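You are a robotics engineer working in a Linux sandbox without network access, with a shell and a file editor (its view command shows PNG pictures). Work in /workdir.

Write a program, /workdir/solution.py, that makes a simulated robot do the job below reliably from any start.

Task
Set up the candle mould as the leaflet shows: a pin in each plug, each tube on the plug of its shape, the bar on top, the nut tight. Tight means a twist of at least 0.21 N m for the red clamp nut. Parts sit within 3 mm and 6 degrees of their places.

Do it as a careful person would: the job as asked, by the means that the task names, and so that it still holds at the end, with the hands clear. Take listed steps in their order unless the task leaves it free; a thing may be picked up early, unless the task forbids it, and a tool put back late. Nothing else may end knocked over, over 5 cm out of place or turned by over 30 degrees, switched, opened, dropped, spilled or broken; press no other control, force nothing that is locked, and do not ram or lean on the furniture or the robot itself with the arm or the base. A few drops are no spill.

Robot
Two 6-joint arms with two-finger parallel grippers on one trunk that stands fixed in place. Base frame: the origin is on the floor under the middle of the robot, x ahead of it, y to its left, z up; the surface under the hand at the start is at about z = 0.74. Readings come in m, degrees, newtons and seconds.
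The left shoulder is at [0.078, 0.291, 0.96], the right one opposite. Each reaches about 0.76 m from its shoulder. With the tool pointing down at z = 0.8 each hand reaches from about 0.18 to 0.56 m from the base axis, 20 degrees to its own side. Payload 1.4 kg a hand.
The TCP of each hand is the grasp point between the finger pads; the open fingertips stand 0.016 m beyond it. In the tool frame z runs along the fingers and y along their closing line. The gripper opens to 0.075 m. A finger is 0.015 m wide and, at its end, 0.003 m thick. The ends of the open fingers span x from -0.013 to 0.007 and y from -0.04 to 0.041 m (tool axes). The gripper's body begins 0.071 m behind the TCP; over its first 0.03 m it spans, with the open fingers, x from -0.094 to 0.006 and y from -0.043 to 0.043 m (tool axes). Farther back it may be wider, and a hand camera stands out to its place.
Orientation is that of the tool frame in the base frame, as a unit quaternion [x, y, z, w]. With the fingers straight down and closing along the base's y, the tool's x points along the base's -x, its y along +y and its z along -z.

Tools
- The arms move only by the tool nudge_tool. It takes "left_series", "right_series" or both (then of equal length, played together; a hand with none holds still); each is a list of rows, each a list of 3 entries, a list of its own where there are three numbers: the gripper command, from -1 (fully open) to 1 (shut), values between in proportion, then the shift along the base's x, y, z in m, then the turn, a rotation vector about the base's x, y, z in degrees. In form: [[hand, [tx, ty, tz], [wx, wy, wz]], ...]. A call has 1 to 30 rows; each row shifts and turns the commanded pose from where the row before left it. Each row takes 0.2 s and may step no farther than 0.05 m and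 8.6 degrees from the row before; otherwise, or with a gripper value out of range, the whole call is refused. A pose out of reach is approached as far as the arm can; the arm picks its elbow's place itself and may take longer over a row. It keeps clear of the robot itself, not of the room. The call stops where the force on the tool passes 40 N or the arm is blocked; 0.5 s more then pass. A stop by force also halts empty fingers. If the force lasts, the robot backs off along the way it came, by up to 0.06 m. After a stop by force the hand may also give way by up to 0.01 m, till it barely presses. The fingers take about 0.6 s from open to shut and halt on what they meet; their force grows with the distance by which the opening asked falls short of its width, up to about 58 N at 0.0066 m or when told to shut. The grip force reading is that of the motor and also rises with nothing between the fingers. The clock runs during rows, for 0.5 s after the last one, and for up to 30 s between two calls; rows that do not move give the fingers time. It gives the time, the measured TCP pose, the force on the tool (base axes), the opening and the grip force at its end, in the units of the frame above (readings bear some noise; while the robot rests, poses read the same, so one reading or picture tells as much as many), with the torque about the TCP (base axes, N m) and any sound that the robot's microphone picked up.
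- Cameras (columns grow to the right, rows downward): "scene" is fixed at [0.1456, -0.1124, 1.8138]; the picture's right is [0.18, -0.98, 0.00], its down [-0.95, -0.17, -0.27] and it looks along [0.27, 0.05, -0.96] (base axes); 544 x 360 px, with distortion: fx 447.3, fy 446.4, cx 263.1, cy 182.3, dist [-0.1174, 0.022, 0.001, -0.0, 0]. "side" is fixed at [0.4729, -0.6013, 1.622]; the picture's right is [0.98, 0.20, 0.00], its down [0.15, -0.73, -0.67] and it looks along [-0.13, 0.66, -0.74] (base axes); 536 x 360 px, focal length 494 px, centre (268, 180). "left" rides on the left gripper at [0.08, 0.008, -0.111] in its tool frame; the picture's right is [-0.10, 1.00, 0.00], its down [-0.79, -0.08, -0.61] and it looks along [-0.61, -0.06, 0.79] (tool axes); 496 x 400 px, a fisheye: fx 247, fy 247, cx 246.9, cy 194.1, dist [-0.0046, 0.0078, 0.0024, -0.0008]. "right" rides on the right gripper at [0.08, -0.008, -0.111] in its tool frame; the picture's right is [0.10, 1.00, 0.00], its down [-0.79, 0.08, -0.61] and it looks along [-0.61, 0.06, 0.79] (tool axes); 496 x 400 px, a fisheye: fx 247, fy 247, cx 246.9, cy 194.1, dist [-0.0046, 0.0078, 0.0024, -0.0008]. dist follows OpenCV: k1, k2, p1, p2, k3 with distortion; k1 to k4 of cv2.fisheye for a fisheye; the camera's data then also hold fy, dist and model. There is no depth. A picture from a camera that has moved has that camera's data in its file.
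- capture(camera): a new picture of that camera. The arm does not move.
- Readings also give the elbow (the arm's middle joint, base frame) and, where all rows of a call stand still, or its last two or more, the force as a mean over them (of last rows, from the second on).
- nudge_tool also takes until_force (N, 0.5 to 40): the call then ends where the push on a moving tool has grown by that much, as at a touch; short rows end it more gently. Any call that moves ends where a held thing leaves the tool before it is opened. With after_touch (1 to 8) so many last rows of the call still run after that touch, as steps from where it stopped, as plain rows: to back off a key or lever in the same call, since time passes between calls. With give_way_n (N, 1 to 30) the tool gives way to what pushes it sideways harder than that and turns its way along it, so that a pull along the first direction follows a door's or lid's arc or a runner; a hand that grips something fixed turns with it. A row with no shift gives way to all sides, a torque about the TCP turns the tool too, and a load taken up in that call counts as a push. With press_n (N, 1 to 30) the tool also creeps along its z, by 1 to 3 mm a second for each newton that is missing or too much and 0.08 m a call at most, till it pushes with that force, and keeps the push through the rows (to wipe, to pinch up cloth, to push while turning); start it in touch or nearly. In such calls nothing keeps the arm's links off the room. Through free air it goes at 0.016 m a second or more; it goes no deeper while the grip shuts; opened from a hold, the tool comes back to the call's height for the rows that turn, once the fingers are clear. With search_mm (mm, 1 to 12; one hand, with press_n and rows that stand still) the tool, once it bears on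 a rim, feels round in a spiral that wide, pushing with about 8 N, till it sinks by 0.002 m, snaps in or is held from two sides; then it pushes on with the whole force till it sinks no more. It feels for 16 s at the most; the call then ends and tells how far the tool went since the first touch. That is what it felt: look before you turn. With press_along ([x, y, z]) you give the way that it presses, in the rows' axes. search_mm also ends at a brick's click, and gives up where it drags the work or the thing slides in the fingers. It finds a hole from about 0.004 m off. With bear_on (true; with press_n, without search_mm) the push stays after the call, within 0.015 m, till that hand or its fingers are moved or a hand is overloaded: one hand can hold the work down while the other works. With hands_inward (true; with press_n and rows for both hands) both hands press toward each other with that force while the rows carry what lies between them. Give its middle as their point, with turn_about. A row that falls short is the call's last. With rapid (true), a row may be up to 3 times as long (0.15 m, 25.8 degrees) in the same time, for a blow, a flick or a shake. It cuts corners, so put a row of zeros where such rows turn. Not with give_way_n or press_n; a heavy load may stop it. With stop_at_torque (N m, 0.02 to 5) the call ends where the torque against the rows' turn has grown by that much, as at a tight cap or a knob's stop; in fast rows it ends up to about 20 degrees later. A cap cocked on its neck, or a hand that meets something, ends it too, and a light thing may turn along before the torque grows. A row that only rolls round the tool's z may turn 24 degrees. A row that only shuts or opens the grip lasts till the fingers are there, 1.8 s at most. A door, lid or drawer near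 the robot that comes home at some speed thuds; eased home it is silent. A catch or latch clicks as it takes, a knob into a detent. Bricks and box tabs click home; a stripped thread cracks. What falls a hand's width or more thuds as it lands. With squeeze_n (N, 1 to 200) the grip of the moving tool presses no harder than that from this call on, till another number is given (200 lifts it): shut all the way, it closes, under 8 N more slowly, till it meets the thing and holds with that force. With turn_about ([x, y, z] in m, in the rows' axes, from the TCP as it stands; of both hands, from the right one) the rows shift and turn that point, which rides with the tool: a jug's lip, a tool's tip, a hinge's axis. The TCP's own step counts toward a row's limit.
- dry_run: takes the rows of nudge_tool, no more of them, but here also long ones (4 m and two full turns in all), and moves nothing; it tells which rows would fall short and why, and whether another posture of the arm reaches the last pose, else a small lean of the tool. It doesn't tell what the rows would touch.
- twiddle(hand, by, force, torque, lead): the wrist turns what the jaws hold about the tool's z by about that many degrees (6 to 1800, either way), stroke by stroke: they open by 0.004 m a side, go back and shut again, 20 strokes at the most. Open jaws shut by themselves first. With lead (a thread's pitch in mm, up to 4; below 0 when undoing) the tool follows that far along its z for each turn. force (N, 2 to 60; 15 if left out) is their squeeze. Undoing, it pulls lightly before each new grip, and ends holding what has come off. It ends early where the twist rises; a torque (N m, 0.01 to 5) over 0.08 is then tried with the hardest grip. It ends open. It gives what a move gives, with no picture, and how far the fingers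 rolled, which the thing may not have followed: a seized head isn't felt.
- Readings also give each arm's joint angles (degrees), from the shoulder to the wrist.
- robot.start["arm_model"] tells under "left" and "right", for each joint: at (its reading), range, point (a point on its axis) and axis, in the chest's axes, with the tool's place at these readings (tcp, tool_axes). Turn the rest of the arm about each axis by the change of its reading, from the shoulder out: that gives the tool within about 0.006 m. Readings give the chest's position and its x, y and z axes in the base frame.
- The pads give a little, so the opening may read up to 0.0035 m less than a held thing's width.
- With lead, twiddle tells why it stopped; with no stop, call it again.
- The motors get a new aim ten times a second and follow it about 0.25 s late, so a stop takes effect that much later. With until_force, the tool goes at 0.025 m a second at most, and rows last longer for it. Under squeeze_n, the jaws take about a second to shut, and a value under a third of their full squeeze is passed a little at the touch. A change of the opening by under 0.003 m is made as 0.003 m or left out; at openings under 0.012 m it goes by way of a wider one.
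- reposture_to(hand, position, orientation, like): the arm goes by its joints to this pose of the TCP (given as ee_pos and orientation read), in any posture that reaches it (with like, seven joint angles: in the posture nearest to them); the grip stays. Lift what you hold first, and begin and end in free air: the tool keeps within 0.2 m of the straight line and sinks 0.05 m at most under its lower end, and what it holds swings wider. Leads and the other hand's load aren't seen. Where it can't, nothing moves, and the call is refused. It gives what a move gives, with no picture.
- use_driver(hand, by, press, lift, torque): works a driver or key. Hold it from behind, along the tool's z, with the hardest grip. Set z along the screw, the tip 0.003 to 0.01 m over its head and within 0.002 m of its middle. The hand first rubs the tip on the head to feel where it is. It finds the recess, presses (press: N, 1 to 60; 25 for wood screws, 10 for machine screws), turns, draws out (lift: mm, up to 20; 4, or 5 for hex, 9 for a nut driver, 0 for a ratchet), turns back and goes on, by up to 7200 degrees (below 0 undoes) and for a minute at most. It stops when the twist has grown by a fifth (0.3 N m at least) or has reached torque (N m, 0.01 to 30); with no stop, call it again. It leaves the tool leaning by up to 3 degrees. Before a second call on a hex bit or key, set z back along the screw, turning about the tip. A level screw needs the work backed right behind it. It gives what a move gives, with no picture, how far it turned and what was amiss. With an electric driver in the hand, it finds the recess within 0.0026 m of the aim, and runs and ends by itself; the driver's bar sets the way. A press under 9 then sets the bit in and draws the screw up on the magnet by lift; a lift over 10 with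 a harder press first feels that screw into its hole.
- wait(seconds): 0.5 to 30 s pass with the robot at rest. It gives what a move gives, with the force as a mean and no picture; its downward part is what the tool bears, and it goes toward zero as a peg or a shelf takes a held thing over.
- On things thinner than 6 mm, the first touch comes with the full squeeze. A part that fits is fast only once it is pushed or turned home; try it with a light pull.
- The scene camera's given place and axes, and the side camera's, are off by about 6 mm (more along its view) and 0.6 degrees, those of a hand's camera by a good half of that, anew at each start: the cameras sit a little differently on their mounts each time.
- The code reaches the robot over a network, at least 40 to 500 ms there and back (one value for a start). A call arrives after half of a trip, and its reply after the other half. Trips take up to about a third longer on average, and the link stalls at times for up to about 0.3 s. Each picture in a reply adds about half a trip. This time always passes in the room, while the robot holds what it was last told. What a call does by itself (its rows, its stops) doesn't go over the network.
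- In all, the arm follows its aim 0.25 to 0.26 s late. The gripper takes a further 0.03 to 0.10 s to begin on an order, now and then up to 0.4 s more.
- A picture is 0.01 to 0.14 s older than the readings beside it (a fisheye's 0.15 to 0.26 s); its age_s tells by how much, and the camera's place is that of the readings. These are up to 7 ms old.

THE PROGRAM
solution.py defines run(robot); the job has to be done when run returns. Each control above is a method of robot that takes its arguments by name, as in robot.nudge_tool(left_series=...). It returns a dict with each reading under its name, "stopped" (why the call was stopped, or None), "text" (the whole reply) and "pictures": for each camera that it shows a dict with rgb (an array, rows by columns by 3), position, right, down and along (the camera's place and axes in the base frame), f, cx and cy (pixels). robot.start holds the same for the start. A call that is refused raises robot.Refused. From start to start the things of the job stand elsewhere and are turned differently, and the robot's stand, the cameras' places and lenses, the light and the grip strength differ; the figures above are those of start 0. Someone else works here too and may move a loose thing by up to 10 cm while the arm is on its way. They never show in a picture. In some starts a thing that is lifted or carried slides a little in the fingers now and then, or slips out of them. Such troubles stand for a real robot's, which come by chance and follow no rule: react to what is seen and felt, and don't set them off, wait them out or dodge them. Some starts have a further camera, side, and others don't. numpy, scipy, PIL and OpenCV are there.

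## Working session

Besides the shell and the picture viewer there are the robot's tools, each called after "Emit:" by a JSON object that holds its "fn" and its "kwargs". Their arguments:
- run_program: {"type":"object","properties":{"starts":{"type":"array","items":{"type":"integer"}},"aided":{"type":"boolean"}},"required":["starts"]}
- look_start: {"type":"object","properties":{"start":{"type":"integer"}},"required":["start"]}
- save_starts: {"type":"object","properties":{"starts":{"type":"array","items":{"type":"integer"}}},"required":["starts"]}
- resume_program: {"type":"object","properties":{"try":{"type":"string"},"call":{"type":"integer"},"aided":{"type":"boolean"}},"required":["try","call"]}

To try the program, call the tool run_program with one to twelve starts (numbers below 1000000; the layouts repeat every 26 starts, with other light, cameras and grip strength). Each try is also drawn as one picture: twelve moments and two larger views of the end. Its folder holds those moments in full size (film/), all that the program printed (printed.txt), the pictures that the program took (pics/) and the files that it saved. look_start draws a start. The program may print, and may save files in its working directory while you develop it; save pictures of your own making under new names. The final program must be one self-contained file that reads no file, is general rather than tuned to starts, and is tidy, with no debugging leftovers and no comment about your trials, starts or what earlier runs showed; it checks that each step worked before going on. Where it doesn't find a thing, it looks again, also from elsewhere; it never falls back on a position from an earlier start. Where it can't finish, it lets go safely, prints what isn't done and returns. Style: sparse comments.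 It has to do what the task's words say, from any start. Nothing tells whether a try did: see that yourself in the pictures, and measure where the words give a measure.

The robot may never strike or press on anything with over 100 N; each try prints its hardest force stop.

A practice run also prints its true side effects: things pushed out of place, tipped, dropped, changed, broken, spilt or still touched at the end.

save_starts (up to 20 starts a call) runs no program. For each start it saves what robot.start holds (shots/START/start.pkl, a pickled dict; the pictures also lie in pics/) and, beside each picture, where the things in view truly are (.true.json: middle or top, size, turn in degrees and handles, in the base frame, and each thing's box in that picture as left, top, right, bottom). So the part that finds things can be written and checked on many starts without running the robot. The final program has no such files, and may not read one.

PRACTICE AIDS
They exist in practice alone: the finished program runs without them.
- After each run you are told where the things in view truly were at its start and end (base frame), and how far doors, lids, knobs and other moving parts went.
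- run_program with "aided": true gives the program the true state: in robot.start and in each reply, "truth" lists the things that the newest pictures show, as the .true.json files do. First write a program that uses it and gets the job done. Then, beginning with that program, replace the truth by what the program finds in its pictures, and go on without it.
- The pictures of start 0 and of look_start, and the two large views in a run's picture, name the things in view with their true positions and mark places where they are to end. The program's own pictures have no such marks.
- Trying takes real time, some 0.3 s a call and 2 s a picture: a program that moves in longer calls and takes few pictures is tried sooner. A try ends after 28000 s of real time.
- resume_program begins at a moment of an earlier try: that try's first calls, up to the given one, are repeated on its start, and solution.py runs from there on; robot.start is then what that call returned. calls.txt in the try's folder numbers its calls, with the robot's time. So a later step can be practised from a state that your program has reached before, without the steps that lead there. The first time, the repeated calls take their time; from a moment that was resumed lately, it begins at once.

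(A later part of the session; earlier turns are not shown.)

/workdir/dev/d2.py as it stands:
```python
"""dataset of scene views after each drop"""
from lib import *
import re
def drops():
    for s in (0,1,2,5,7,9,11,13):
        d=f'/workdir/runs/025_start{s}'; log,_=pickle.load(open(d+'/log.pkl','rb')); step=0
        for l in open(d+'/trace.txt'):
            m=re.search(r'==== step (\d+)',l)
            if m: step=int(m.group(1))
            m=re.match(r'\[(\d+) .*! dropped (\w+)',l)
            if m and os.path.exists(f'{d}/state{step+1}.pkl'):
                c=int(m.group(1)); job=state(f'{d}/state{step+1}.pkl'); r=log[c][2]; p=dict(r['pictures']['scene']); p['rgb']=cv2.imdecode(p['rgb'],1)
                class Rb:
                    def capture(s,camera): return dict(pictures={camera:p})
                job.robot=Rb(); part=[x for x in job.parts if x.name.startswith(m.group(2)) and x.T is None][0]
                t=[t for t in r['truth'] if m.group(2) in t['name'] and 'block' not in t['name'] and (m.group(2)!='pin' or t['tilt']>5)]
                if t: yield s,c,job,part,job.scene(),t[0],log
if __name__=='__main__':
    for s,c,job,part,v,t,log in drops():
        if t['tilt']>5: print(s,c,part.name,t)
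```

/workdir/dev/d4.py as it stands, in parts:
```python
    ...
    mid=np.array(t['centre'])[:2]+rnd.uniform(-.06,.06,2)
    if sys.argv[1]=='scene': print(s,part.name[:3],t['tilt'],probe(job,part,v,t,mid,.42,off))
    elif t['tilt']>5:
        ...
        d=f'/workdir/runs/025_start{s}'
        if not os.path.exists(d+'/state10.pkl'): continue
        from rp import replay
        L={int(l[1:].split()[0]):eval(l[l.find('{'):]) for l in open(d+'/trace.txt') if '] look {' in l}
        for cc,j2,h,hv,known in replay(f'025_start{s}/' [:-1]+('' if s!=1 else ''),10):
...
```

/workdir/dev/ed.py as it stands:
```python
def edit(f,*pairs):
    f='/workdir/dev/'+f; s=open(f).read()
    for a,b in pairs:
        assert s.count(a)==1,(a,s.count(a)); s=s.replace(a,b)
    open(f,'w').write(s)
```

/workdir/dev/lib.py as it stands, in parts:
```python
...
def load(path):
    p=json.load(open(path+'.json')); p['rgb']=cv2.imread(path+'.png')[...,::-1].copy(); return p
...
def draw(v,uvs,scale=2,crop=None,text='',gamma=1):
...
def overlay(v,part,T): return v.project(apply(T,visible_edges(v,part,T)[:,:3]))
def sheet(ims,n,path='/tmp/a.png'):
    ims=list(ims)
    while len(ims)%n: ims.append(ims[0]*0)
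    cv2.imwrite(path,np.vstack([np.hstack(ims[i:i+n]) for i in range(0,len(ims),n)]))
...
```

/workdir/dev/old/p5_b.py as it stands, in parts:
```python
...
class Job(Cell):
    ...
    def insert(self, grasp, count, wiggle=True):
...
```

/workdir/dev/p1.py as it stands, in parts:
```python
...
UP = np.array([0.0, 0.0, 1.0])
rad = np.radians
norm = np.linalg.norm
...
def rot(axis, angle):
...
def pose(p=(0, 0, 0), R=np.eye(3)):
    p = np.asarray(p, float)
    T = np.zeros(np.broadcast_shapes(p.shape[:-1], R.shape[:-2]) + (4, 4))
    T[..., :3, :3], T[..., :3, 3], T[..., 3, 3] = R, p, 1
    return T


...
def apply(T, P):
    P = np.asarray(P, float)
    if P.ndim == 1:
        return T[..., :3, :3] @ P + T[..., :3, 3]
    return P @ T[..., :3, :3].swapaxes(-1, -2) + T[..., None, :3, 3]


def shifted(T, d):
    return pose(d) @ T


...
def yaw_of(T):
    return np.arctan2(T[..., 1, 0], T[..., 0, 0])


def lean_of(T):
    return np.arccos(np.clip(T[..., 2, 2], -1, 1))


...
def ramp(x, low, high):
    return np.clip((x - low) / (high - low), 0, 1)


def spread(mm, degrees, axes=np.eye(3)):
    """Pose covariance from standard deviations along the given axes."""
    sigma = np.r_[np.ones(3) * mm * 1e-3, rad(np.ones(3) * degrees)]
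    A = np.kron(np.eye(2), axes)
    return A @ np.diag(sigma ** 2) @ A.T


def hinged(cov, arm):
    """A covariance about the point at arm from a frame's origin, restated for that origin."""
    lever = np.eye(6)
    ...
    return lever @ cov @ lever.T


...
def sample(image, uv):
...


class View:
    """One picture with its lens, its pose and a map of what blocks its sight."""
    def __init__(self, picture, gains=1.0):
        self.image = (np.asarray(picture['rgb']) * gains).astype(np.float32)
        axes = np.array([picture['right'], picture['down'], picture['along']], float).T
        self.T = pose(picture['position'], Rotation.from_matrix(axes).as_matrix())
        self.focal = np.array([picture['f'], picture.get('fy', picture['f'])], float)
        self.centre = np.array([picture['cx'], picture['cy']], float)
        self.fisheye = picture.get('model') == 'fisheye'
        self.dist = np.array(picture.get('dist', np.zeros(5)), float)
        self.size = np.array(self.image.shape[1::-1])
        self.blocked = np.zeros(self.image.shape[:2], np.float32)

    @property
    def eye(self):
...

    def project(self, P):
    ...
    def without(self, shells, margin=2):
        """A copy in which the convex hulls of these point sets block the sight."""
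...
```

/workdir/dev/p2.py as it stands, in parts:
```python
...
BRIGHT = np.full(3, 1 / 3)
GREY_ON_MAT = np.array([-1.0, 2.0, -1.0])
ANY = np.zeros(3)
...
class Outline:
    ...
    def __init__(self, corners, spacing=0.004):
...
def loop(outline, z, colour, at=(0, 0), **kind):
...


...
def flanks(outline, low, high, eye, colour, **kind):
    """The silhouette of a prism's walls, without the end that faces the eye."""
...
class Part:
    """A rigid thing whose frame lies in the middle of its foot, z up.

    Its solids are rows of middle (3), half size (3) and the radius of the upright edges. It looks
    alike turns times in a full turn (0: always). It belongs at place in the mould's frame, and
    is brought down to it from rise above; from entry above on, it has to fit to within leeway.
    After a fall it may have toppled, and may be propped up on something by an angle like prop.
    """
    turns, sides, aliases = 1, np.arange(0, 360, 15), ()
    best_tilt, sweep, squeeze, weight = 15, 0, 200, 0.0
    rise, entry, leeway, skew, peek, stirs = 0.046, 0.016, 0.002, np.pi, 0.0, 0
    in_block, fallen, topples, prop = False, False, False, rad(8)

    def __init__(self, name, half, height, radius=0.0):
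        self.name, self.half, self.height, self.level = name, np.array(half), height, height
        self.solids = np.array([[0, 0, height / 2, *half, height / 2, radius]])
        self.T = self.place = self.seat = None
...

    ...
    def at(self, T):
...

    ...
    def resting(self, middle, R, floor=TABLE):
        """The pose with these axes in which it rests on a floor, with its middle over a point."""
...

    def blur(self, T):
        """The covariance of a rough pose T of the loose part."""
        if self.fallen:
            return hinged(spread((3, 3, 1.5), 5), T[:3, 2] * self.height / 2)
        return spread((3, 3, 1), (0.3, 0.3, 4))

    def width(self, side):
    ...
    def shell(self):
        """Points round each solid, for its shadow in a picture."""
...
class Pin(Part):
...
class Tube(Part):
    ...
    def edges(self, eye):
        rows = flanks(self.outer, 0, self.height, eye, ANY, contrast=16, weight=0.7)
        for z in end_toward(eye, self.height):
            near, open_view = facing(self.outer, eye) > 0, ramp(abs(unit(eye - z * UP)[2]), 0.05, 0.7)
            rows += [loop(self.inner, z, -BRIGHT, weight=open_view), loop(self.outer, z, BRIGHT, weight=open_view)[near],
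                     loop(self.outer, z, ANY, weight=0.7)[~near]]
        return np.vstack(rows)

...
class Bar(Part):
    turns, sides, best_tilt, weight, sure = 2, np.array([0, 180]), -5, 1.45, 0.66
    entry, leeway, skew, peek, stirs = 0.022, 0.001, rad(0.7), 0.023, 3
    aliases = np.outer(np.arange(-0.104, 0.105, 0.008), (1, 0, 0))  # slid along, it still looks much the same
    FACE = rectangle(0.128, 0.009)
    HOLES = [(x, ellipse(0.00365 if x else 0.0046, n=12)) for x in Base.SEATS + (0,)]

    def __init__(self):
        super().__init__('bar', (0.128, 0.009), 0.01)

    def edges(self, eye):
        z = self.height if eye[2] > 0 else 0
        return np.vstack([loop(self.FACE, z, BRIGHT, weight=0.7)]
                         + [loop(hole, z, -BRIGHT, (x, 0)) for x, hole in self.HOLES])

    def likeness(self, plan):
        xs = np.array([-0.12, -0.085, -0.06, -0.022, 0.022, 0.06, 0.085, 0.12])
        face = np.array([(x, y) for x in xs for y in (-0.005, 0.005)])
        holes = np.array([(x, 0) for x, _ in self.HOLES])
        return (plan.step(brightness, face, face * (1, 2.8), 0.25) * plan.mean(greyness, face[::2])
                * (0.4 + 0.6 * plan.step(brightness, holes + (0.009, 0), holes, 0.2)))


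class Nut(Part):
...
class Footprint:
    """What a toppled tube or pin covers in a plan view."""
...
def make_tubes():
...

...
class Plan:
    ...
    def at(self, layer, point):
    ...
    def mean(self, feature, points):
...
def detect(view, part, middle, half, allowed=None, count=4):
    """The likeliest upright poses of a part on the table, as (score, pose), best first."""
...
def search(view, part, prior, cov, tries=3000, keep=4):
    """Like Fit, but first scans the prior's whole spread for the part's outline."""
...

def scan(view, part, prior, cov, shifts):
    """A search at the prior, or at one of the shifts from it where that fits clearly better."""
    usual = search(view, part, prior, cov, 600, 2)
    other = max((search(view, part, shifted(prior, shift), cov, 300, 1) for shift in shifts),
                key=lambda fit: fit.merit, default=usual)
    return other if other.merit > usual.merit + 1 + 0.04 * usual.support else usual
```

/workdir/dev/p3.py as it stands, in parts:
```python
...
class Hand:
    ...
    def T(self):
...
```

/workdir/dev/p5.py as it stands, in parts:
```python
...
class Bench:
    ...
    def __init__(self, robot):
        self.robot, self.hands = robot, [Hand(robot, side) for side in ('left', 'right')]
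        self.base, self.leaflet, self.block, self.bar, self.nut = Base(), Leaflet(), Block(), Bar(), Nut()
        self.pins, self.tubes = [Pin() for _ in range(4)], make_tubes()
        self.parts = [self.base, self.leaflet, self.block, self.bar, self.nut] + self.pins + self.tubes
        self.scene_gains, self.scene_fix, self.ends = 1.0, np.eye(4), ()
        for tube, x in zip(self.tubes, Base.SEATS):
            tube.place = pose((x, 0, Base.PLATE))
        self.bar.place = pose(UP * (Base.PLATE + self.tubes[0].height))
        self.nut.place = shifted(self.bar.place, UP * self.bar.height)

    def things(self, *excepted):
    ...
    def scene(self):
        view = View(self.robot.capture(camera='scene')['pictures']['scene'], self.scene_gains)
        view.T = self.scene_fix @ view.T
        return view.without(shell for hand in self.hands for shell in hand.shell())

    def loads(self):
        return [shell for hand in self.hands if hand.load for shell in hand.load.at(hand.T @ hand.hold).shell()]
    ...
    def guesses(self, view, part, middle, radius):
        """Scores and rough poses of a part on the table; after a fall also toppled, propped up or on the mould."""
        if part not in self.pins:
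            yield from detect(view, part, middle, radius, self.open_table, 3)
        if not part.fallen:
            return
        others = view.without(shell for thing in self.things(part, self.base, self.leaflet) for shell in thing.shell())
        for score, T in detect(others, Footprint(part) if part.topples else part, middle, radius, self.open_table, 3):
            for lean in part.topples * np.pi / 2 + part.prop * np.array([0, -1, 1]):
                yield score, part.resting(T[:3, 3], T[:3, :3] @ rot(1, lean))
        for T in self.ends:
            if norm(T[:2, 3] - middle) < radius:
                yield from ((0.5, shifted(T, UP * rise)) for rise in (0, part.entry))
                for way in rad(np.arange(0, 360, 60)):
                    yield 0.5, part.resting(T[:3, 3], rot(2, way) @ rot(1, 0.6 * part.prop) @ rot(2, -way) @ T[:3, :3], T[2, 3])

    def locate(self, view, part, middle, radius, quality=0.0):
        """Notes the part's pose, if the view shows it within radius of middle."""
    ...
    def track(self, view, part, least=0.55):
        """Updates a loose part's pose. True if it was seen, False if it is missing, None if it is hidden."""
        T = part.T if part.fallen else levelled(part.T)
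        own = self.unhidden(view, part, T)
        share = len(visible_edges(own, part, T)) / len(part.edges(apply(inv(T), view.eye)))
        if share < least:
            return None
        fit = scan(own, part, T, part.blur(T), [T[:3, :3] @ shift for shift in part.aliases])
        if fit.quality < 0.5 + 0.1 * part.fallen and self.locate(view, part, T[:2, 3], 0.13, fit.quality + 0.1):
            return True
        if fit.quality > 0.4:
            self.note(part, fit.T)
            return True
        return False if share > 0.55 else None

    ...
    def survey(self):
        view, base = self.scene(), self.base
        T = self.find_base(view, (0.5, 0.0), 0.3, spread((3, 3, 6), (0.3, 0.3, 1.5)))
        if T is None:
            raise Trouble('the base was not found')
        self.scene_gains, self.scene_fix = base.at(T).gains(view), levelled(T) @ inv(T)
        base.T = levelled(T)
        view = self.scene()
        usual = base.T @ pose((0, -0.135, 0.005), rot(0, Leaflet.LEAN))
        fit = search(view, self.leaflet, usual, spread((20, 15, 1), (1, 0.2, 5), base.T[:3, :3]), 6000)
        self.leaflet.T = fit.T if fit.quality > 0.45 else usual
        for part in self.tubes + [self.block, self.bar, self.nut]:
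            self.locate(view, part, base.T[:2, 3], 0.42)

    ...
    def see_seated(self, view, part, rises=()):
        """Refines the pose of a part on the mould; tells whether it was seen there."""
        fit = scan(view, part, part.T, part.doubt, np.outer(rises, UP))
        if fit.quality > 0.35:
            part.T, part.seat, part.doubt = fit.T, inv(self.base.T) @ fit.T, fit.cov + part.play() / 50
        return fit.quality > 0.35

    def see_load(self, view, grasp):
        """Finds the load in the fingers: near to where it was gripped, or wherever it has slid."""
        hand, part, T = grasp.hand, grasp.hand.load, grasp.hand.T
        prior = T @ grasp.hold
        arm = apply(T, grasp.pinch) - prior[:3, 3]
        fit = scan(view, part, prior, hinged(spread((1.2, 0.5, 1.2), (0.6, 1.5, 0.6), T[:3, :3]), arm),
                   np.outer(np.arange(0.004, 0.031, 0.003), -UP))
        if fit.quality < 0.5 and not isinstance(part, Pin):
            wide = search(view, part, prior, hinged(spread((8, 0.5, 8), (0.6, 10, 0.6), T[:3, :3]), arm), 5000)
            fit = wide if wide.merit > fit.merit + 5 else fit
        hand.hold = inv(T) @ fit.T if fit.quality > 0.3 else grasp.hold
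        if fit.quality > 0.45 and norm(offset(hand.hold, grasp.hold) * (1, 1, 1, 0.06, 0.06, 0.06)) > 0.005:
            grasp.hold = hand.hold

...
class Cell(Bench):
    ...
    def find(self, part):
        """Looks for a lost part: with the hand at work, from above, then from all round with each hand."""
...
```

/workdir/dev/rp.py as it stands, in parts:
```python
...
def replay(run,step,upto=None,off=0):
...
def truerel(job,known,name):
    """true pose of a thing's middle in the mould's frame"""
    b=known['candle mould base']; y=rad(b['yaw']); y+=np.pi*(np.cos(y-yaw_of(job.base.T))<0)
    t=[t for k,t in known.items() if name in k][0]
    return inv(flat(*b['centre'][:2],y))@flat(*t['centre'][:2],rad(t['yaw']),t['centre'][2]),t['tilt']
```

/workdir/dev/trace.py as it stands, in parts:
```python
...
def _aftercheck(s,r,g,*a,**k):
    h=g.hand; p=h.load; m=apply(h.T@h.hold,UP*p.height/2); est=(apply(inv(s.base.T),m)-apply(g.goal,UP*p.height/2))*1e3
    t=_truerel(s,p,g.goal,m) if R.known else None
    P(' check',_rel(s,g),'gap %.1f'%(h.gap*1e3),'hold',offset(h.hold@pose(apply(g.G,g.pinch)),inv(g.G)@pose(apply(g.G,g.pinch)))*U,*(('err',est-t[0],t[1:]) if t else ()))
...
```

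```bash
cd /workdir/dev; cat > d5.py <<'E'
"""builds /tmp/fallen.pkl: hand views of fallen parts with the scene estimate"""
from d2 import *
from rp import replay
out=[]
for s,c,job,part,v,t,log in drops():
    d=f'/workdir/runs/025_start{s}'
    if t['tilt']<5 or not os.path.exists(d+'/state10.pkl'): continue
    b=[x for _,_,r in log for x in r.get('truth',[]) if 'mould base' in x['name']][0]; off=np.r_[job.base.T[:2,3]-b['centre'][:2],0]
    part.fallen=True; job.ends=[]; ok=job.locate(v,part,np.array(t['centre'][:2]),.05)
    L={int(l[1:].split()[0]):eval(l[l.find('{'):]) for l in open(d+'/trace.txt') if '] look {' in l}
    for cc,j2,h,hv,known in replay(f'025_start{s}',10):
        if cc in L and L[cc]['name']==t['name']:
            hv.image=hv.image.astype(np.float16); hv.blocked=hv.blocked.astype(np.uint8)
            out.append(dict(s=s,c=cc,name=part.name,v=hv.__dict__,T=part.T if ok else None,mid=np.array(L[cc]['centre'])+off,tilt=L[cc]['tilt']))
pickle.dump(out,open('/tmp/fallen.pkl','wb'))
E
python3 d5.py; cat > d6.py <<'E'
from lib import *
parts={p.name:p for p in make_tubes()+[Nut(),Bar(),Pin()]}; ims=[]
for d in pickle.load(open('/tmp/fallen.pkl','rb')):
    p=parts[d['name']]; p.fallen=True
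    if d['T'] is None or p.name=='pin': continue
    v=View.__new__(View); v.__dict__=dict(d['v']); v.image=v.image.astype(np.float32); v.blocked=v.blocked.astype(np.float32)
    f=search(v,p,d['T'],hinged(spread((5,5,3),8),d['T'][:3,2]*.035),2000,3); uv=overlay(v,p,f.T)
    txt='%d:%d q%.2f e%.0f l%.0f'%(d['s'],d['c'],f.quality,norm(apply(f.T,UP*.035)-d['mid'])*1e3,np.degrees(lean_of(f.T)))
    ims.append(draw(v,[(uv,(0,255,0))],1.6,(*uv.mean(0),170,170),txt,.75))
sheet(ims,7)
E
python3 d6.py
```

```text
(no output)
```

View /tmp/a.png

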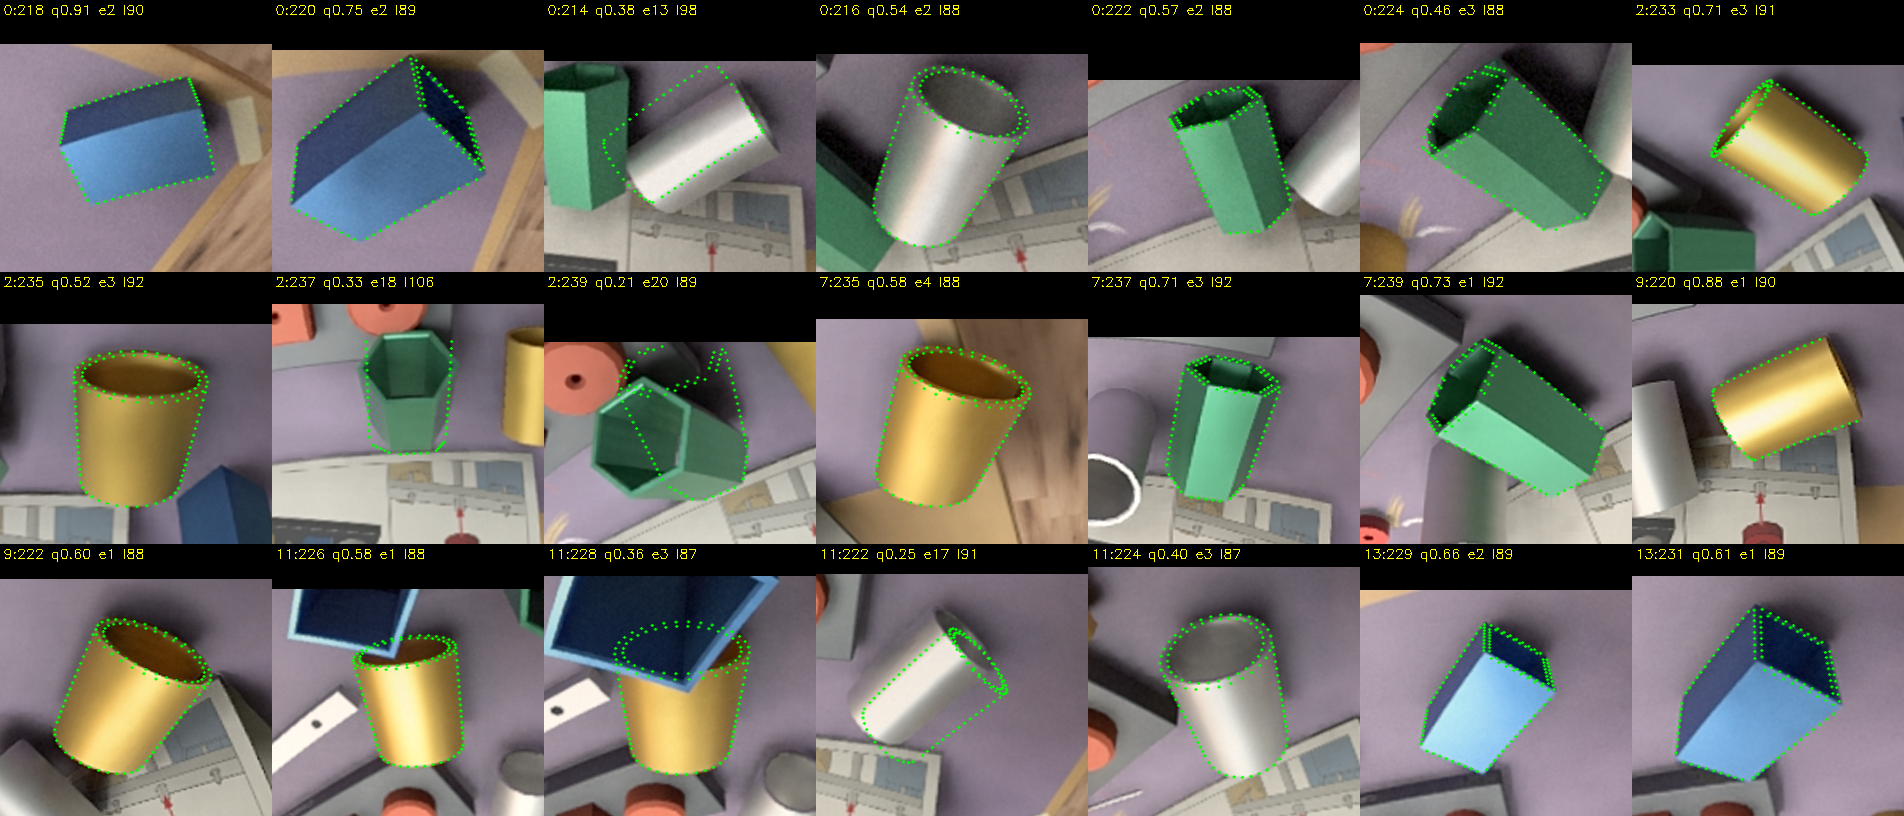

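```bash
cd /workdir/dev; cat > /tmp/e.py <<'E'
import sys; sys.path.insert(0,'/workdir/dev')
from ed import edit
edit('p2.py',
("turns, sides, aliases = 1, np.arange(0, 360, 15), ()","turns, sides = 1, np.arange(0, 360, 15)"),
('''    def blur(self, T):
        """The covariance of a rough pose T of the loose part."""
        if self.fallen:
            return hinged(spread((3, 3, 1.5), 5), T[:3, 2] * self.height / 2)
        return spread((3, 3, 1), (0.3, 0.3, 4))
''','''    def sprawls(self, middle, yaw):
        """The ways in which it may lie after a fall: flat, or propped up at either end."""
        return [self.resting(middle, rot(2, yaw) @ rot(1, self.topples * np.pi / 2 + k * self.prop)) for k in (0, -1, 1)]

    def blur(self, T):
        """The covariance of a rough pose T of the loose part."""
        if self.fallen:
            return hinged(spread((3.5, 3.5, 2), 6), T[:3, 2] * self.height / 2)
        return spread((3, 3, 1), (0.3, 0.3, 4))

    def aliases(self, T):
        """Other poses of the loose part that may have been mistaken for T."""
        if not self.fallen:
            return []
        poses = [T] + self.sprawls(self.at(T).middle, np.arctan2(T[1, 2], T[0, 2]))[:3 * self.topples]
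        return [shifted(T, rot(2, way)[0] * 0.007) for T in poses for way in rad([0, 120, 240])]
'''),
('''    aliases = np.outer(np.arange(-0.104, 0.105, 0.008), (1, 0, 0))  # slid along, it still looks much the same
''',''),
('''        super().__init__('bar', (0.128, 0.009), 0.01)
''','''        super().__init__('bar', (0.128, 0.009), 0.01)

    def aliases(self, T):
        return [T @ pose((x, 0, 0)) for x in np.arange(-0.104, 0.105, 0.008)]
'''),
('''            rows += [loop(self.inner, z, -BRIGHT, weight=open_view), loop(self.outer, z, BRIGHT, weight=open_view)[near],
''','''            rim = ANY if self.fallen else BRIGHT
            rows += [loop(self.inner, z, -rim, weight=open_view), loop(self.outer, z, rim, weight=open_view)[near],
'''),
('''def scan(view, part, prior, cov, shifts):
    """A search at the prior, or at one of the shifts from it where that fits clearly better."""
    usual = search(view, part, prior, cov, 600, 2)
    other = max((search(view, part, shifted(prior, shift), cov, 300, 1) for shift in shifts),
                key=lambda fit: fit.merit, default=usual)
''','''def scan(view, part, prior, cov, others):
    """A search at the prior, or at one of the other poses where that fits clearly better."""
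    usual = search(view, part, prior, cov, 600, 2)
    other = max((search(view, part, T, cov, 300, 1) for T in others), key=lambda fit: fit.merit, default=usual)
'''))
edit('p5.py',
('''        others = view.without(shell for thing in self.things(part, self.base, self.leaflet) for shell in thing.shell())
        for score, T in detect(others, Footprint(part) if part.topples else part, middle, radius, self.open_table, 3):
            for lean in part.topples * np.pi / 2 + part.prop * np.array([0, -1, 1]):
                yield score, part.resting(T[:3, 3], T[:3, :3] @ rot(1, lean))
''','''        rest = view.without(shell for thing in self.things(part, self.base, self.leaflet) for shell in thing.shell())
        for score, T in detect(rest, Footprint(part) if part.topples else part, middle, radius,
                               lambda P: sample(view.changed, view.project(P)), 3):
            yield from ((score, lying) for lying in part.sprawls(T[:3, 3], yaw_of(T)))
'''),
("[T[:3, :3] @ shift for shift in part.aliases])","part.aliases(T))"),
("np.outer(rises, UP))","shifted(part.T, np.outer(rises, UP)))"),
("np.outer(np.arange(0.004, 0.031, 0.003), -UP))","shifted(prior, np.outer(np.arange(0.004, 0.031, 0.003), -UP)))"),
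("self.scene_gains, self.scene_fix, self.ends = 1.0, np.eye(4), ()","self.scene_gains, self.scene_fix, self.backdrop, self.ends = 1.0, np.eye(4), None, ()"),
('''        view.T = self.scene_fix @ view.T
''','''        view.T = self.scene_fix @ view.T
        if self.backdrop is not None:
            view.changed = ramp(norm(cv2.GaussianBlur(view.image - self.backdrop, (0, 0), 1), axis=-1), 8, 20)
'''),
('''        view = self.scene()
        usual =''','''        view = self.scene()
        self.backdrop = view.image
        usual ='''))
edit('p1.py',('''        self.blocked = np.zeros(self.image.shape[:2], np.float32)
''','''        self.blocked = np.zeros(self.image.shape[:2], np.float32)
        self.changed = self.blocked + 1
'''))
edit('d2.py',("job.robot=Rb();","job.robot=Rb(); job.backdrop=cv2.imdecode([r for n,k,r in log if n=='capture' and k['camera']=='scene'][1]['pictures']['scene']['rgb'],1).astype(np.float32)*np.float32(job.scene_gains);"))
edit('d6.py',("f=search(v,p,d['T'],hinged(spread((5,5,3),8),d['T'][:3,2]*.035),2000,3)","f=scan(v,p,d['T'],p.blur(d['T']),p.aliases(d['T']))"),("if d['T'] is None or p.name=='pin': continue","if d['T'] is None: continue"),("UP*.035","UP*p.height/2"))
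E
python3 /tmp/e.py; python3 d4.py scene > /tmp/o1 2>&1 & (python3 d5.py; python3 d6.py); wait; grep -v " 0 ok" /tmp/o1
```

```text
0 squ 90 ok  r2.26 s0.69 q0.85 m22 e3 l91           | r1.59 s0.69 q0.63 m8 e15 l68
0 rou 90 ok  r1.57 s0.73 q0.63 m6 e11 l90           | r1.16 s0.73 q0.46 m-1 e17 l102
0 hex 90 ok  r1.55 s0.58 q0.65 m10 e5 l90           | r1.28 s0.50 q0.56 m6 e213 l24
1 squ 90 ok  r1.91 s0.46 q0.80 m20 e2 l89           | r1.27 s0.50 q0.54 m7 e161 l28
2 ova 90 ok  r2.18 s0.66 q0.80 m21 e3 l88           | r1.33 s0.66 q0.55 m3 e14 l69
2 hex 122 ok  r2.11 s0.90 q0.69 m16 e4 l59           | r1.82 s0.90 q0.64 m9 e19 l95
2 bar 7 ok  r3.66 s1.00 q0.89 m53 e7 l6            | r1.88 s0.67 q0.61 m18 e45 l5
2 pin 90 BAD                                        | r1.53 s0.63 q0.64 m8 e380 l84
5 pin 90 BAD                                        | r1.31 s0.64 q0.54 m4 e365 l93
7 ova 90 ok  r1.58 s0.64 q0.69 m7 e3 l89            | r1.18 s0.50 q0.52 m5 e382 l5
7 hex 90 ok  r2.33 s0.90 q0.84 m18 e1 l88           | r1.61 s0.90 q0.54 m5 e16 l110
7 pin 24 BAD                                        | r1.37 s0.71 q0.55 m3 e412 l60
9 ova 90 ok  r1.74 s0.89 q0.60 m8 e8 l90            | r1.10 s0.89 q0.39 m-5 e16 l119
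9 rou 58 BAD                                        | r1.21 s0.56 q0.54 m4 e80 l86
11 ova 90 ok  r1.99 s0.85 q0.75 m12 e10 l82          | r1.66 s0.85 q0.58 m7 e19 l71
11 rou 90 ok  r1.56 s0.66 q0.65 m8 e12 l88           | r1.00 s0.66 q0.44 m-3 e19 l73
11 pin 90 ok  r2.31 s0.60 q0.96 m22 e12 l76          | r1.20 s0.57 q0.52 m3 e167 l106
13 squ 90 ok  r2.04 s0.55 q0.99 m15 e3 l88           | r1.53 s0.55 q0.59 m12 e15 l137
13 pin 90 BAD                                        | r1.18 s0.53 q0.54 m3 e196 l84
```

View /tmp/a.png

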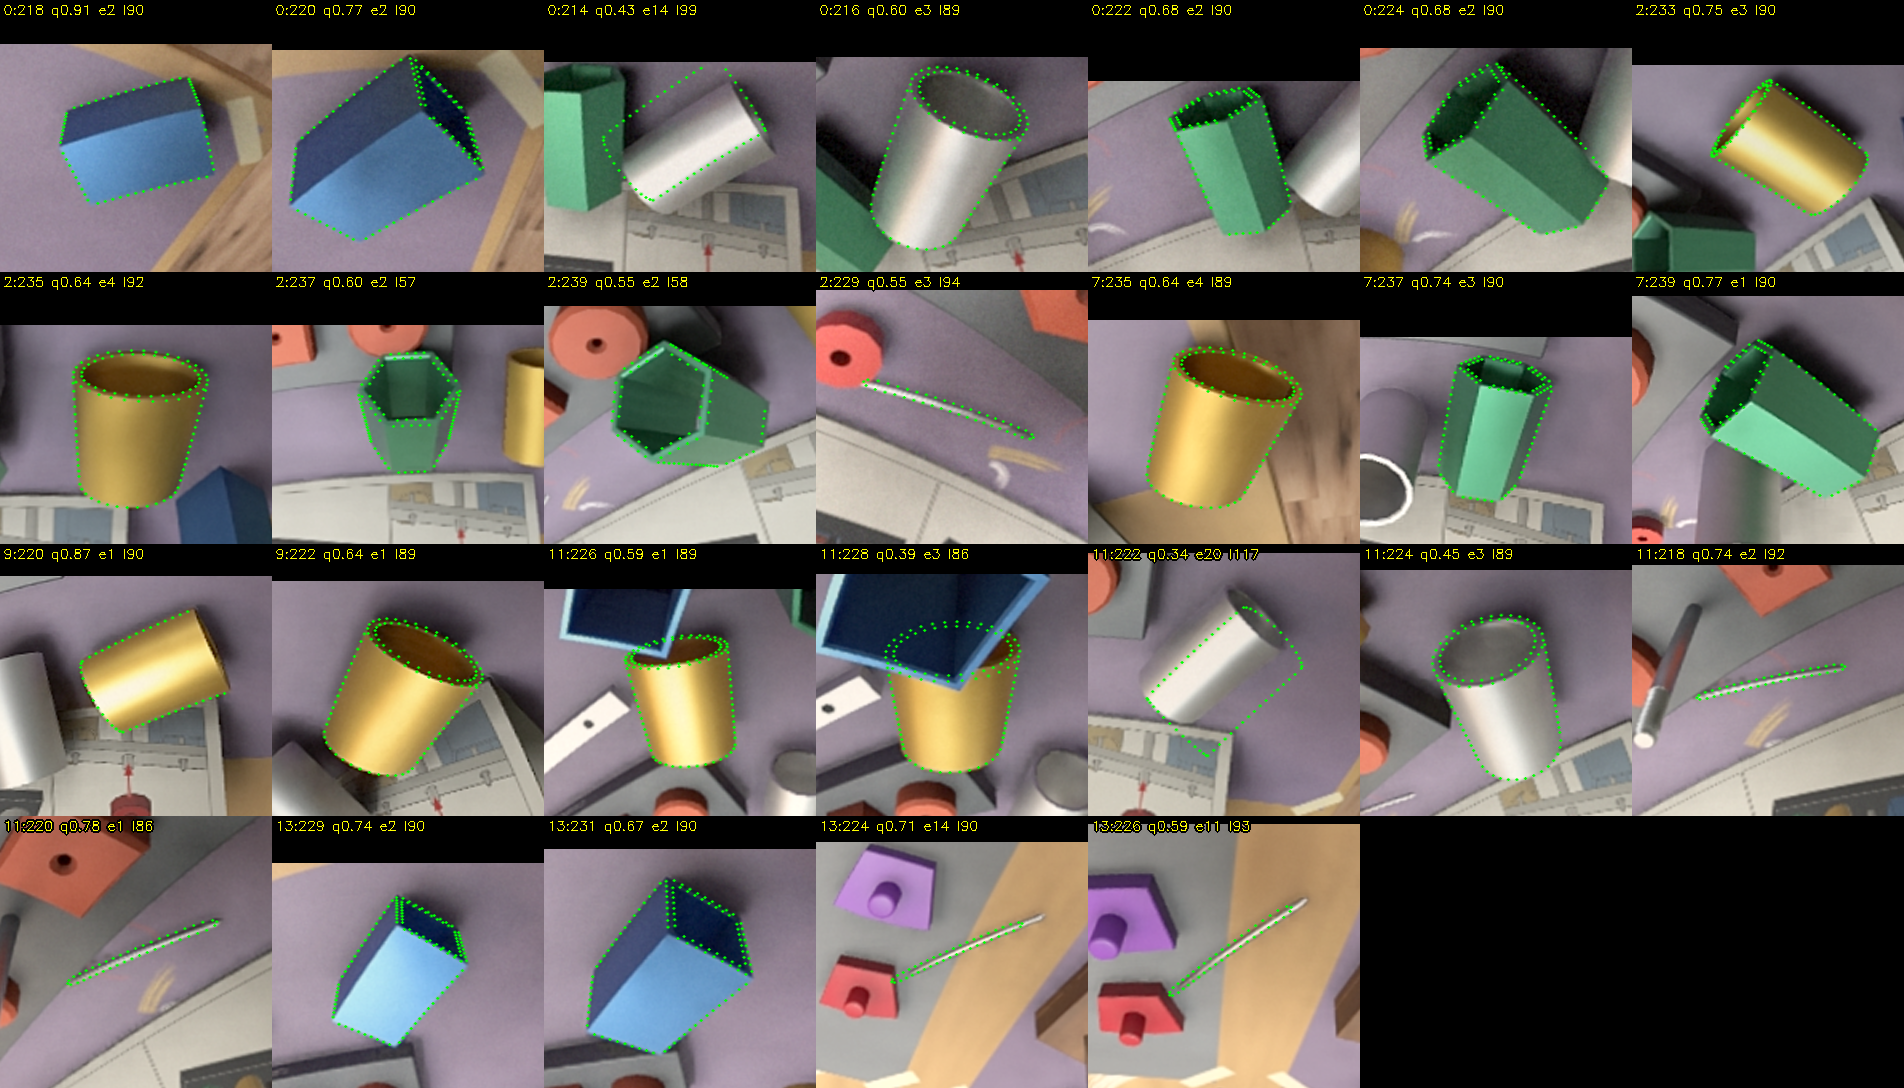

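```bash
cd /workdir/dev; cat > /tmp/e.py <<'E'
import sys; sys.path.insert(0,'/workdir/dev')
from ed import edit
edit('p2.py',
('''        rows = flanks(self.outer, 0, self.height, eye, ANY, contrast=16, weight=0.7)
''','''        shiny = self.fallen and self.tint is greyness  # on its side, its highlight would pass for an edge
        rows = flanks(self.outer, 0, self.height, eye, GREY_ON_MAT if shiny else ANY, contrast=16, weight=0.7)
'''))
edit('d4.py',("mid,.42,off","mid,.2,off"))
edit('d6.py',("if d['T'] is None: continue","if d['T'] is None or sys.argv[1] not in p.name: continue"),("    ims.append","    print(txt)\n    ims.append"))
E
python3 /tmp/e.py; python3 d4.py scene round pin > /tmp/o1 2>&1 & (python3 d5.py; python3 d6.py round); wait; cat /tmp/o1
```

```text
0 rou 90 BAD r0.50 s0.73 q0.16 m-12 e2 l89          | r0.58 s0.60 q0.33 m-11 e39 l6
1 rou 0 ok  r2.24 s0.99 q0.65 m18 e1 l2            | r1.23 s0.76 q0.46 m0 e35 l122
2 rou 0 ok  r1.43 s0.98 q0.46 m-0 e6 l10           | r0.73 s0.38 q0.43 m-2 e226 l4
2 pin 90 BAD                                        | r1.19 s0.55 q0.53 m3 e198 l105
5 rou 0 ok  r1.28 s0.97 q0.41 m-3 e3 l1            | r0.50 s0.64 q0.31 m-13 e33 l122
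5 pin 90 BAD                                        | r1.18 s0.44 q0.57 m5 e126 l94
7 rou 0 ok  r2.01 s0.99 q0.60 m12 e4 l7            | r1.88 s0.44 q0.73 m21 e180 l5
7 pin 24 BAD                                        | r1.24 s0.52 q0.56 m5 e254 l104
9 rou 58 ok  r0.96 s0.55 q0.46 m-2 e3 l58           | r0.35 s0.60 q0.26 m-15 e38 l115
11 rou 90 BAD r0.57 s0.66 q0.23 m-10 e2 l89          | r0.94 s0.57 q0.41 m-1 e226 l11
11 pin 90 ok  r2.29 s0.58 q0.96 m22 e12 l76          | r1.30 s0.56 q0.58 m5 e171 l63
13 rou 0 BAD r1.83 s0.99 q0.55 m9 e2 l2             | r1.99 s0.59 q0.70 m21 e83 l5
13 pin 90 BAD                                        | r1.23 s0.55 q0.55 m4 e207 l105Traceback (most recent call last):
  File "/workdir/dev/d6.py", line 11, in <module>
    sheet(ims,7)
    ~~~~~^^^^^^^
  File "/workdir/dev/lib.py", line 25, in sheet
    cv2.imwrite(path,np.vstack([np.hstack(ims[i:i+n]) for i in range(0,len(ims),n)]))
                     ~~~~~~~~~^^^^^^^^^^^^^^^^^^^^^^^^^^^^^^^^^^^^^^^^^^^^^^^^^^^^^^
    return _nx.concatenate(arrs, 0, dtype=dtype, casting=casting)
           ~~~~~~~~~~~~~~~^^^^^^^^^^^^^^^^^^^^^^^^^^^^^^^^^^^^^^^
ValueError: need at least one array to concatenate
```

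```bash
cd /workdir; ls dev; wc -l dev/p*.py
```

```text
a1.py
arm0.py
armcal.py
armcal2.py
armcal3.py
b1.py
b2.py
b3.py
b4.py
basegeo.py
build.sh
cam.py
d1.py
d2.py
d3.py
d4.py
d5.py
d6.py
e_cal.py
e_prime.py
e_step.py
e_step2.py
ed.py
edge.py
f1.py
f2.py
fing.py
held.py
k1.py
k2.py
k3.py
kin.py
lib.py
mk1.py
n1.py
n2.py
old
p1.py
p2.py
p3.py
p4.py
p5.py
pecks.py
pins.py
pins2.py
pins3.py
pins4.py
plot.py
rec.py
rp.py
show.py
slides.py
sv1.py
sv2.py
sv3.py
sv4.py
sv5.py
t1.py
t2.py
t3.py
t4.py
t5.py
t6.py
t7.py
trace.py
v1.py
v2.py
v3.py
v4.py
v5.py
v6.py
v7.py
x_bar.py
x_bar2.py
x_bar3.py
x_drop0.py
x_nut.py
x_nut2.py
x_nut3.py
x_old.py
x_under.py
z1.py
z2.py
z3.py
z4.py
  193 dev/p1.py
  592 dev/p2.py
  318 dev/p3.py
  135 dev/p4.py
  603 dev/p5.py
   13 dev/pecks.py
    9 dev/pins.py
    9 dev/pins2.py
   17 dev/pins3.py
   13 dev/pins4.py
   16 dev/plot.py
 1918 total
```

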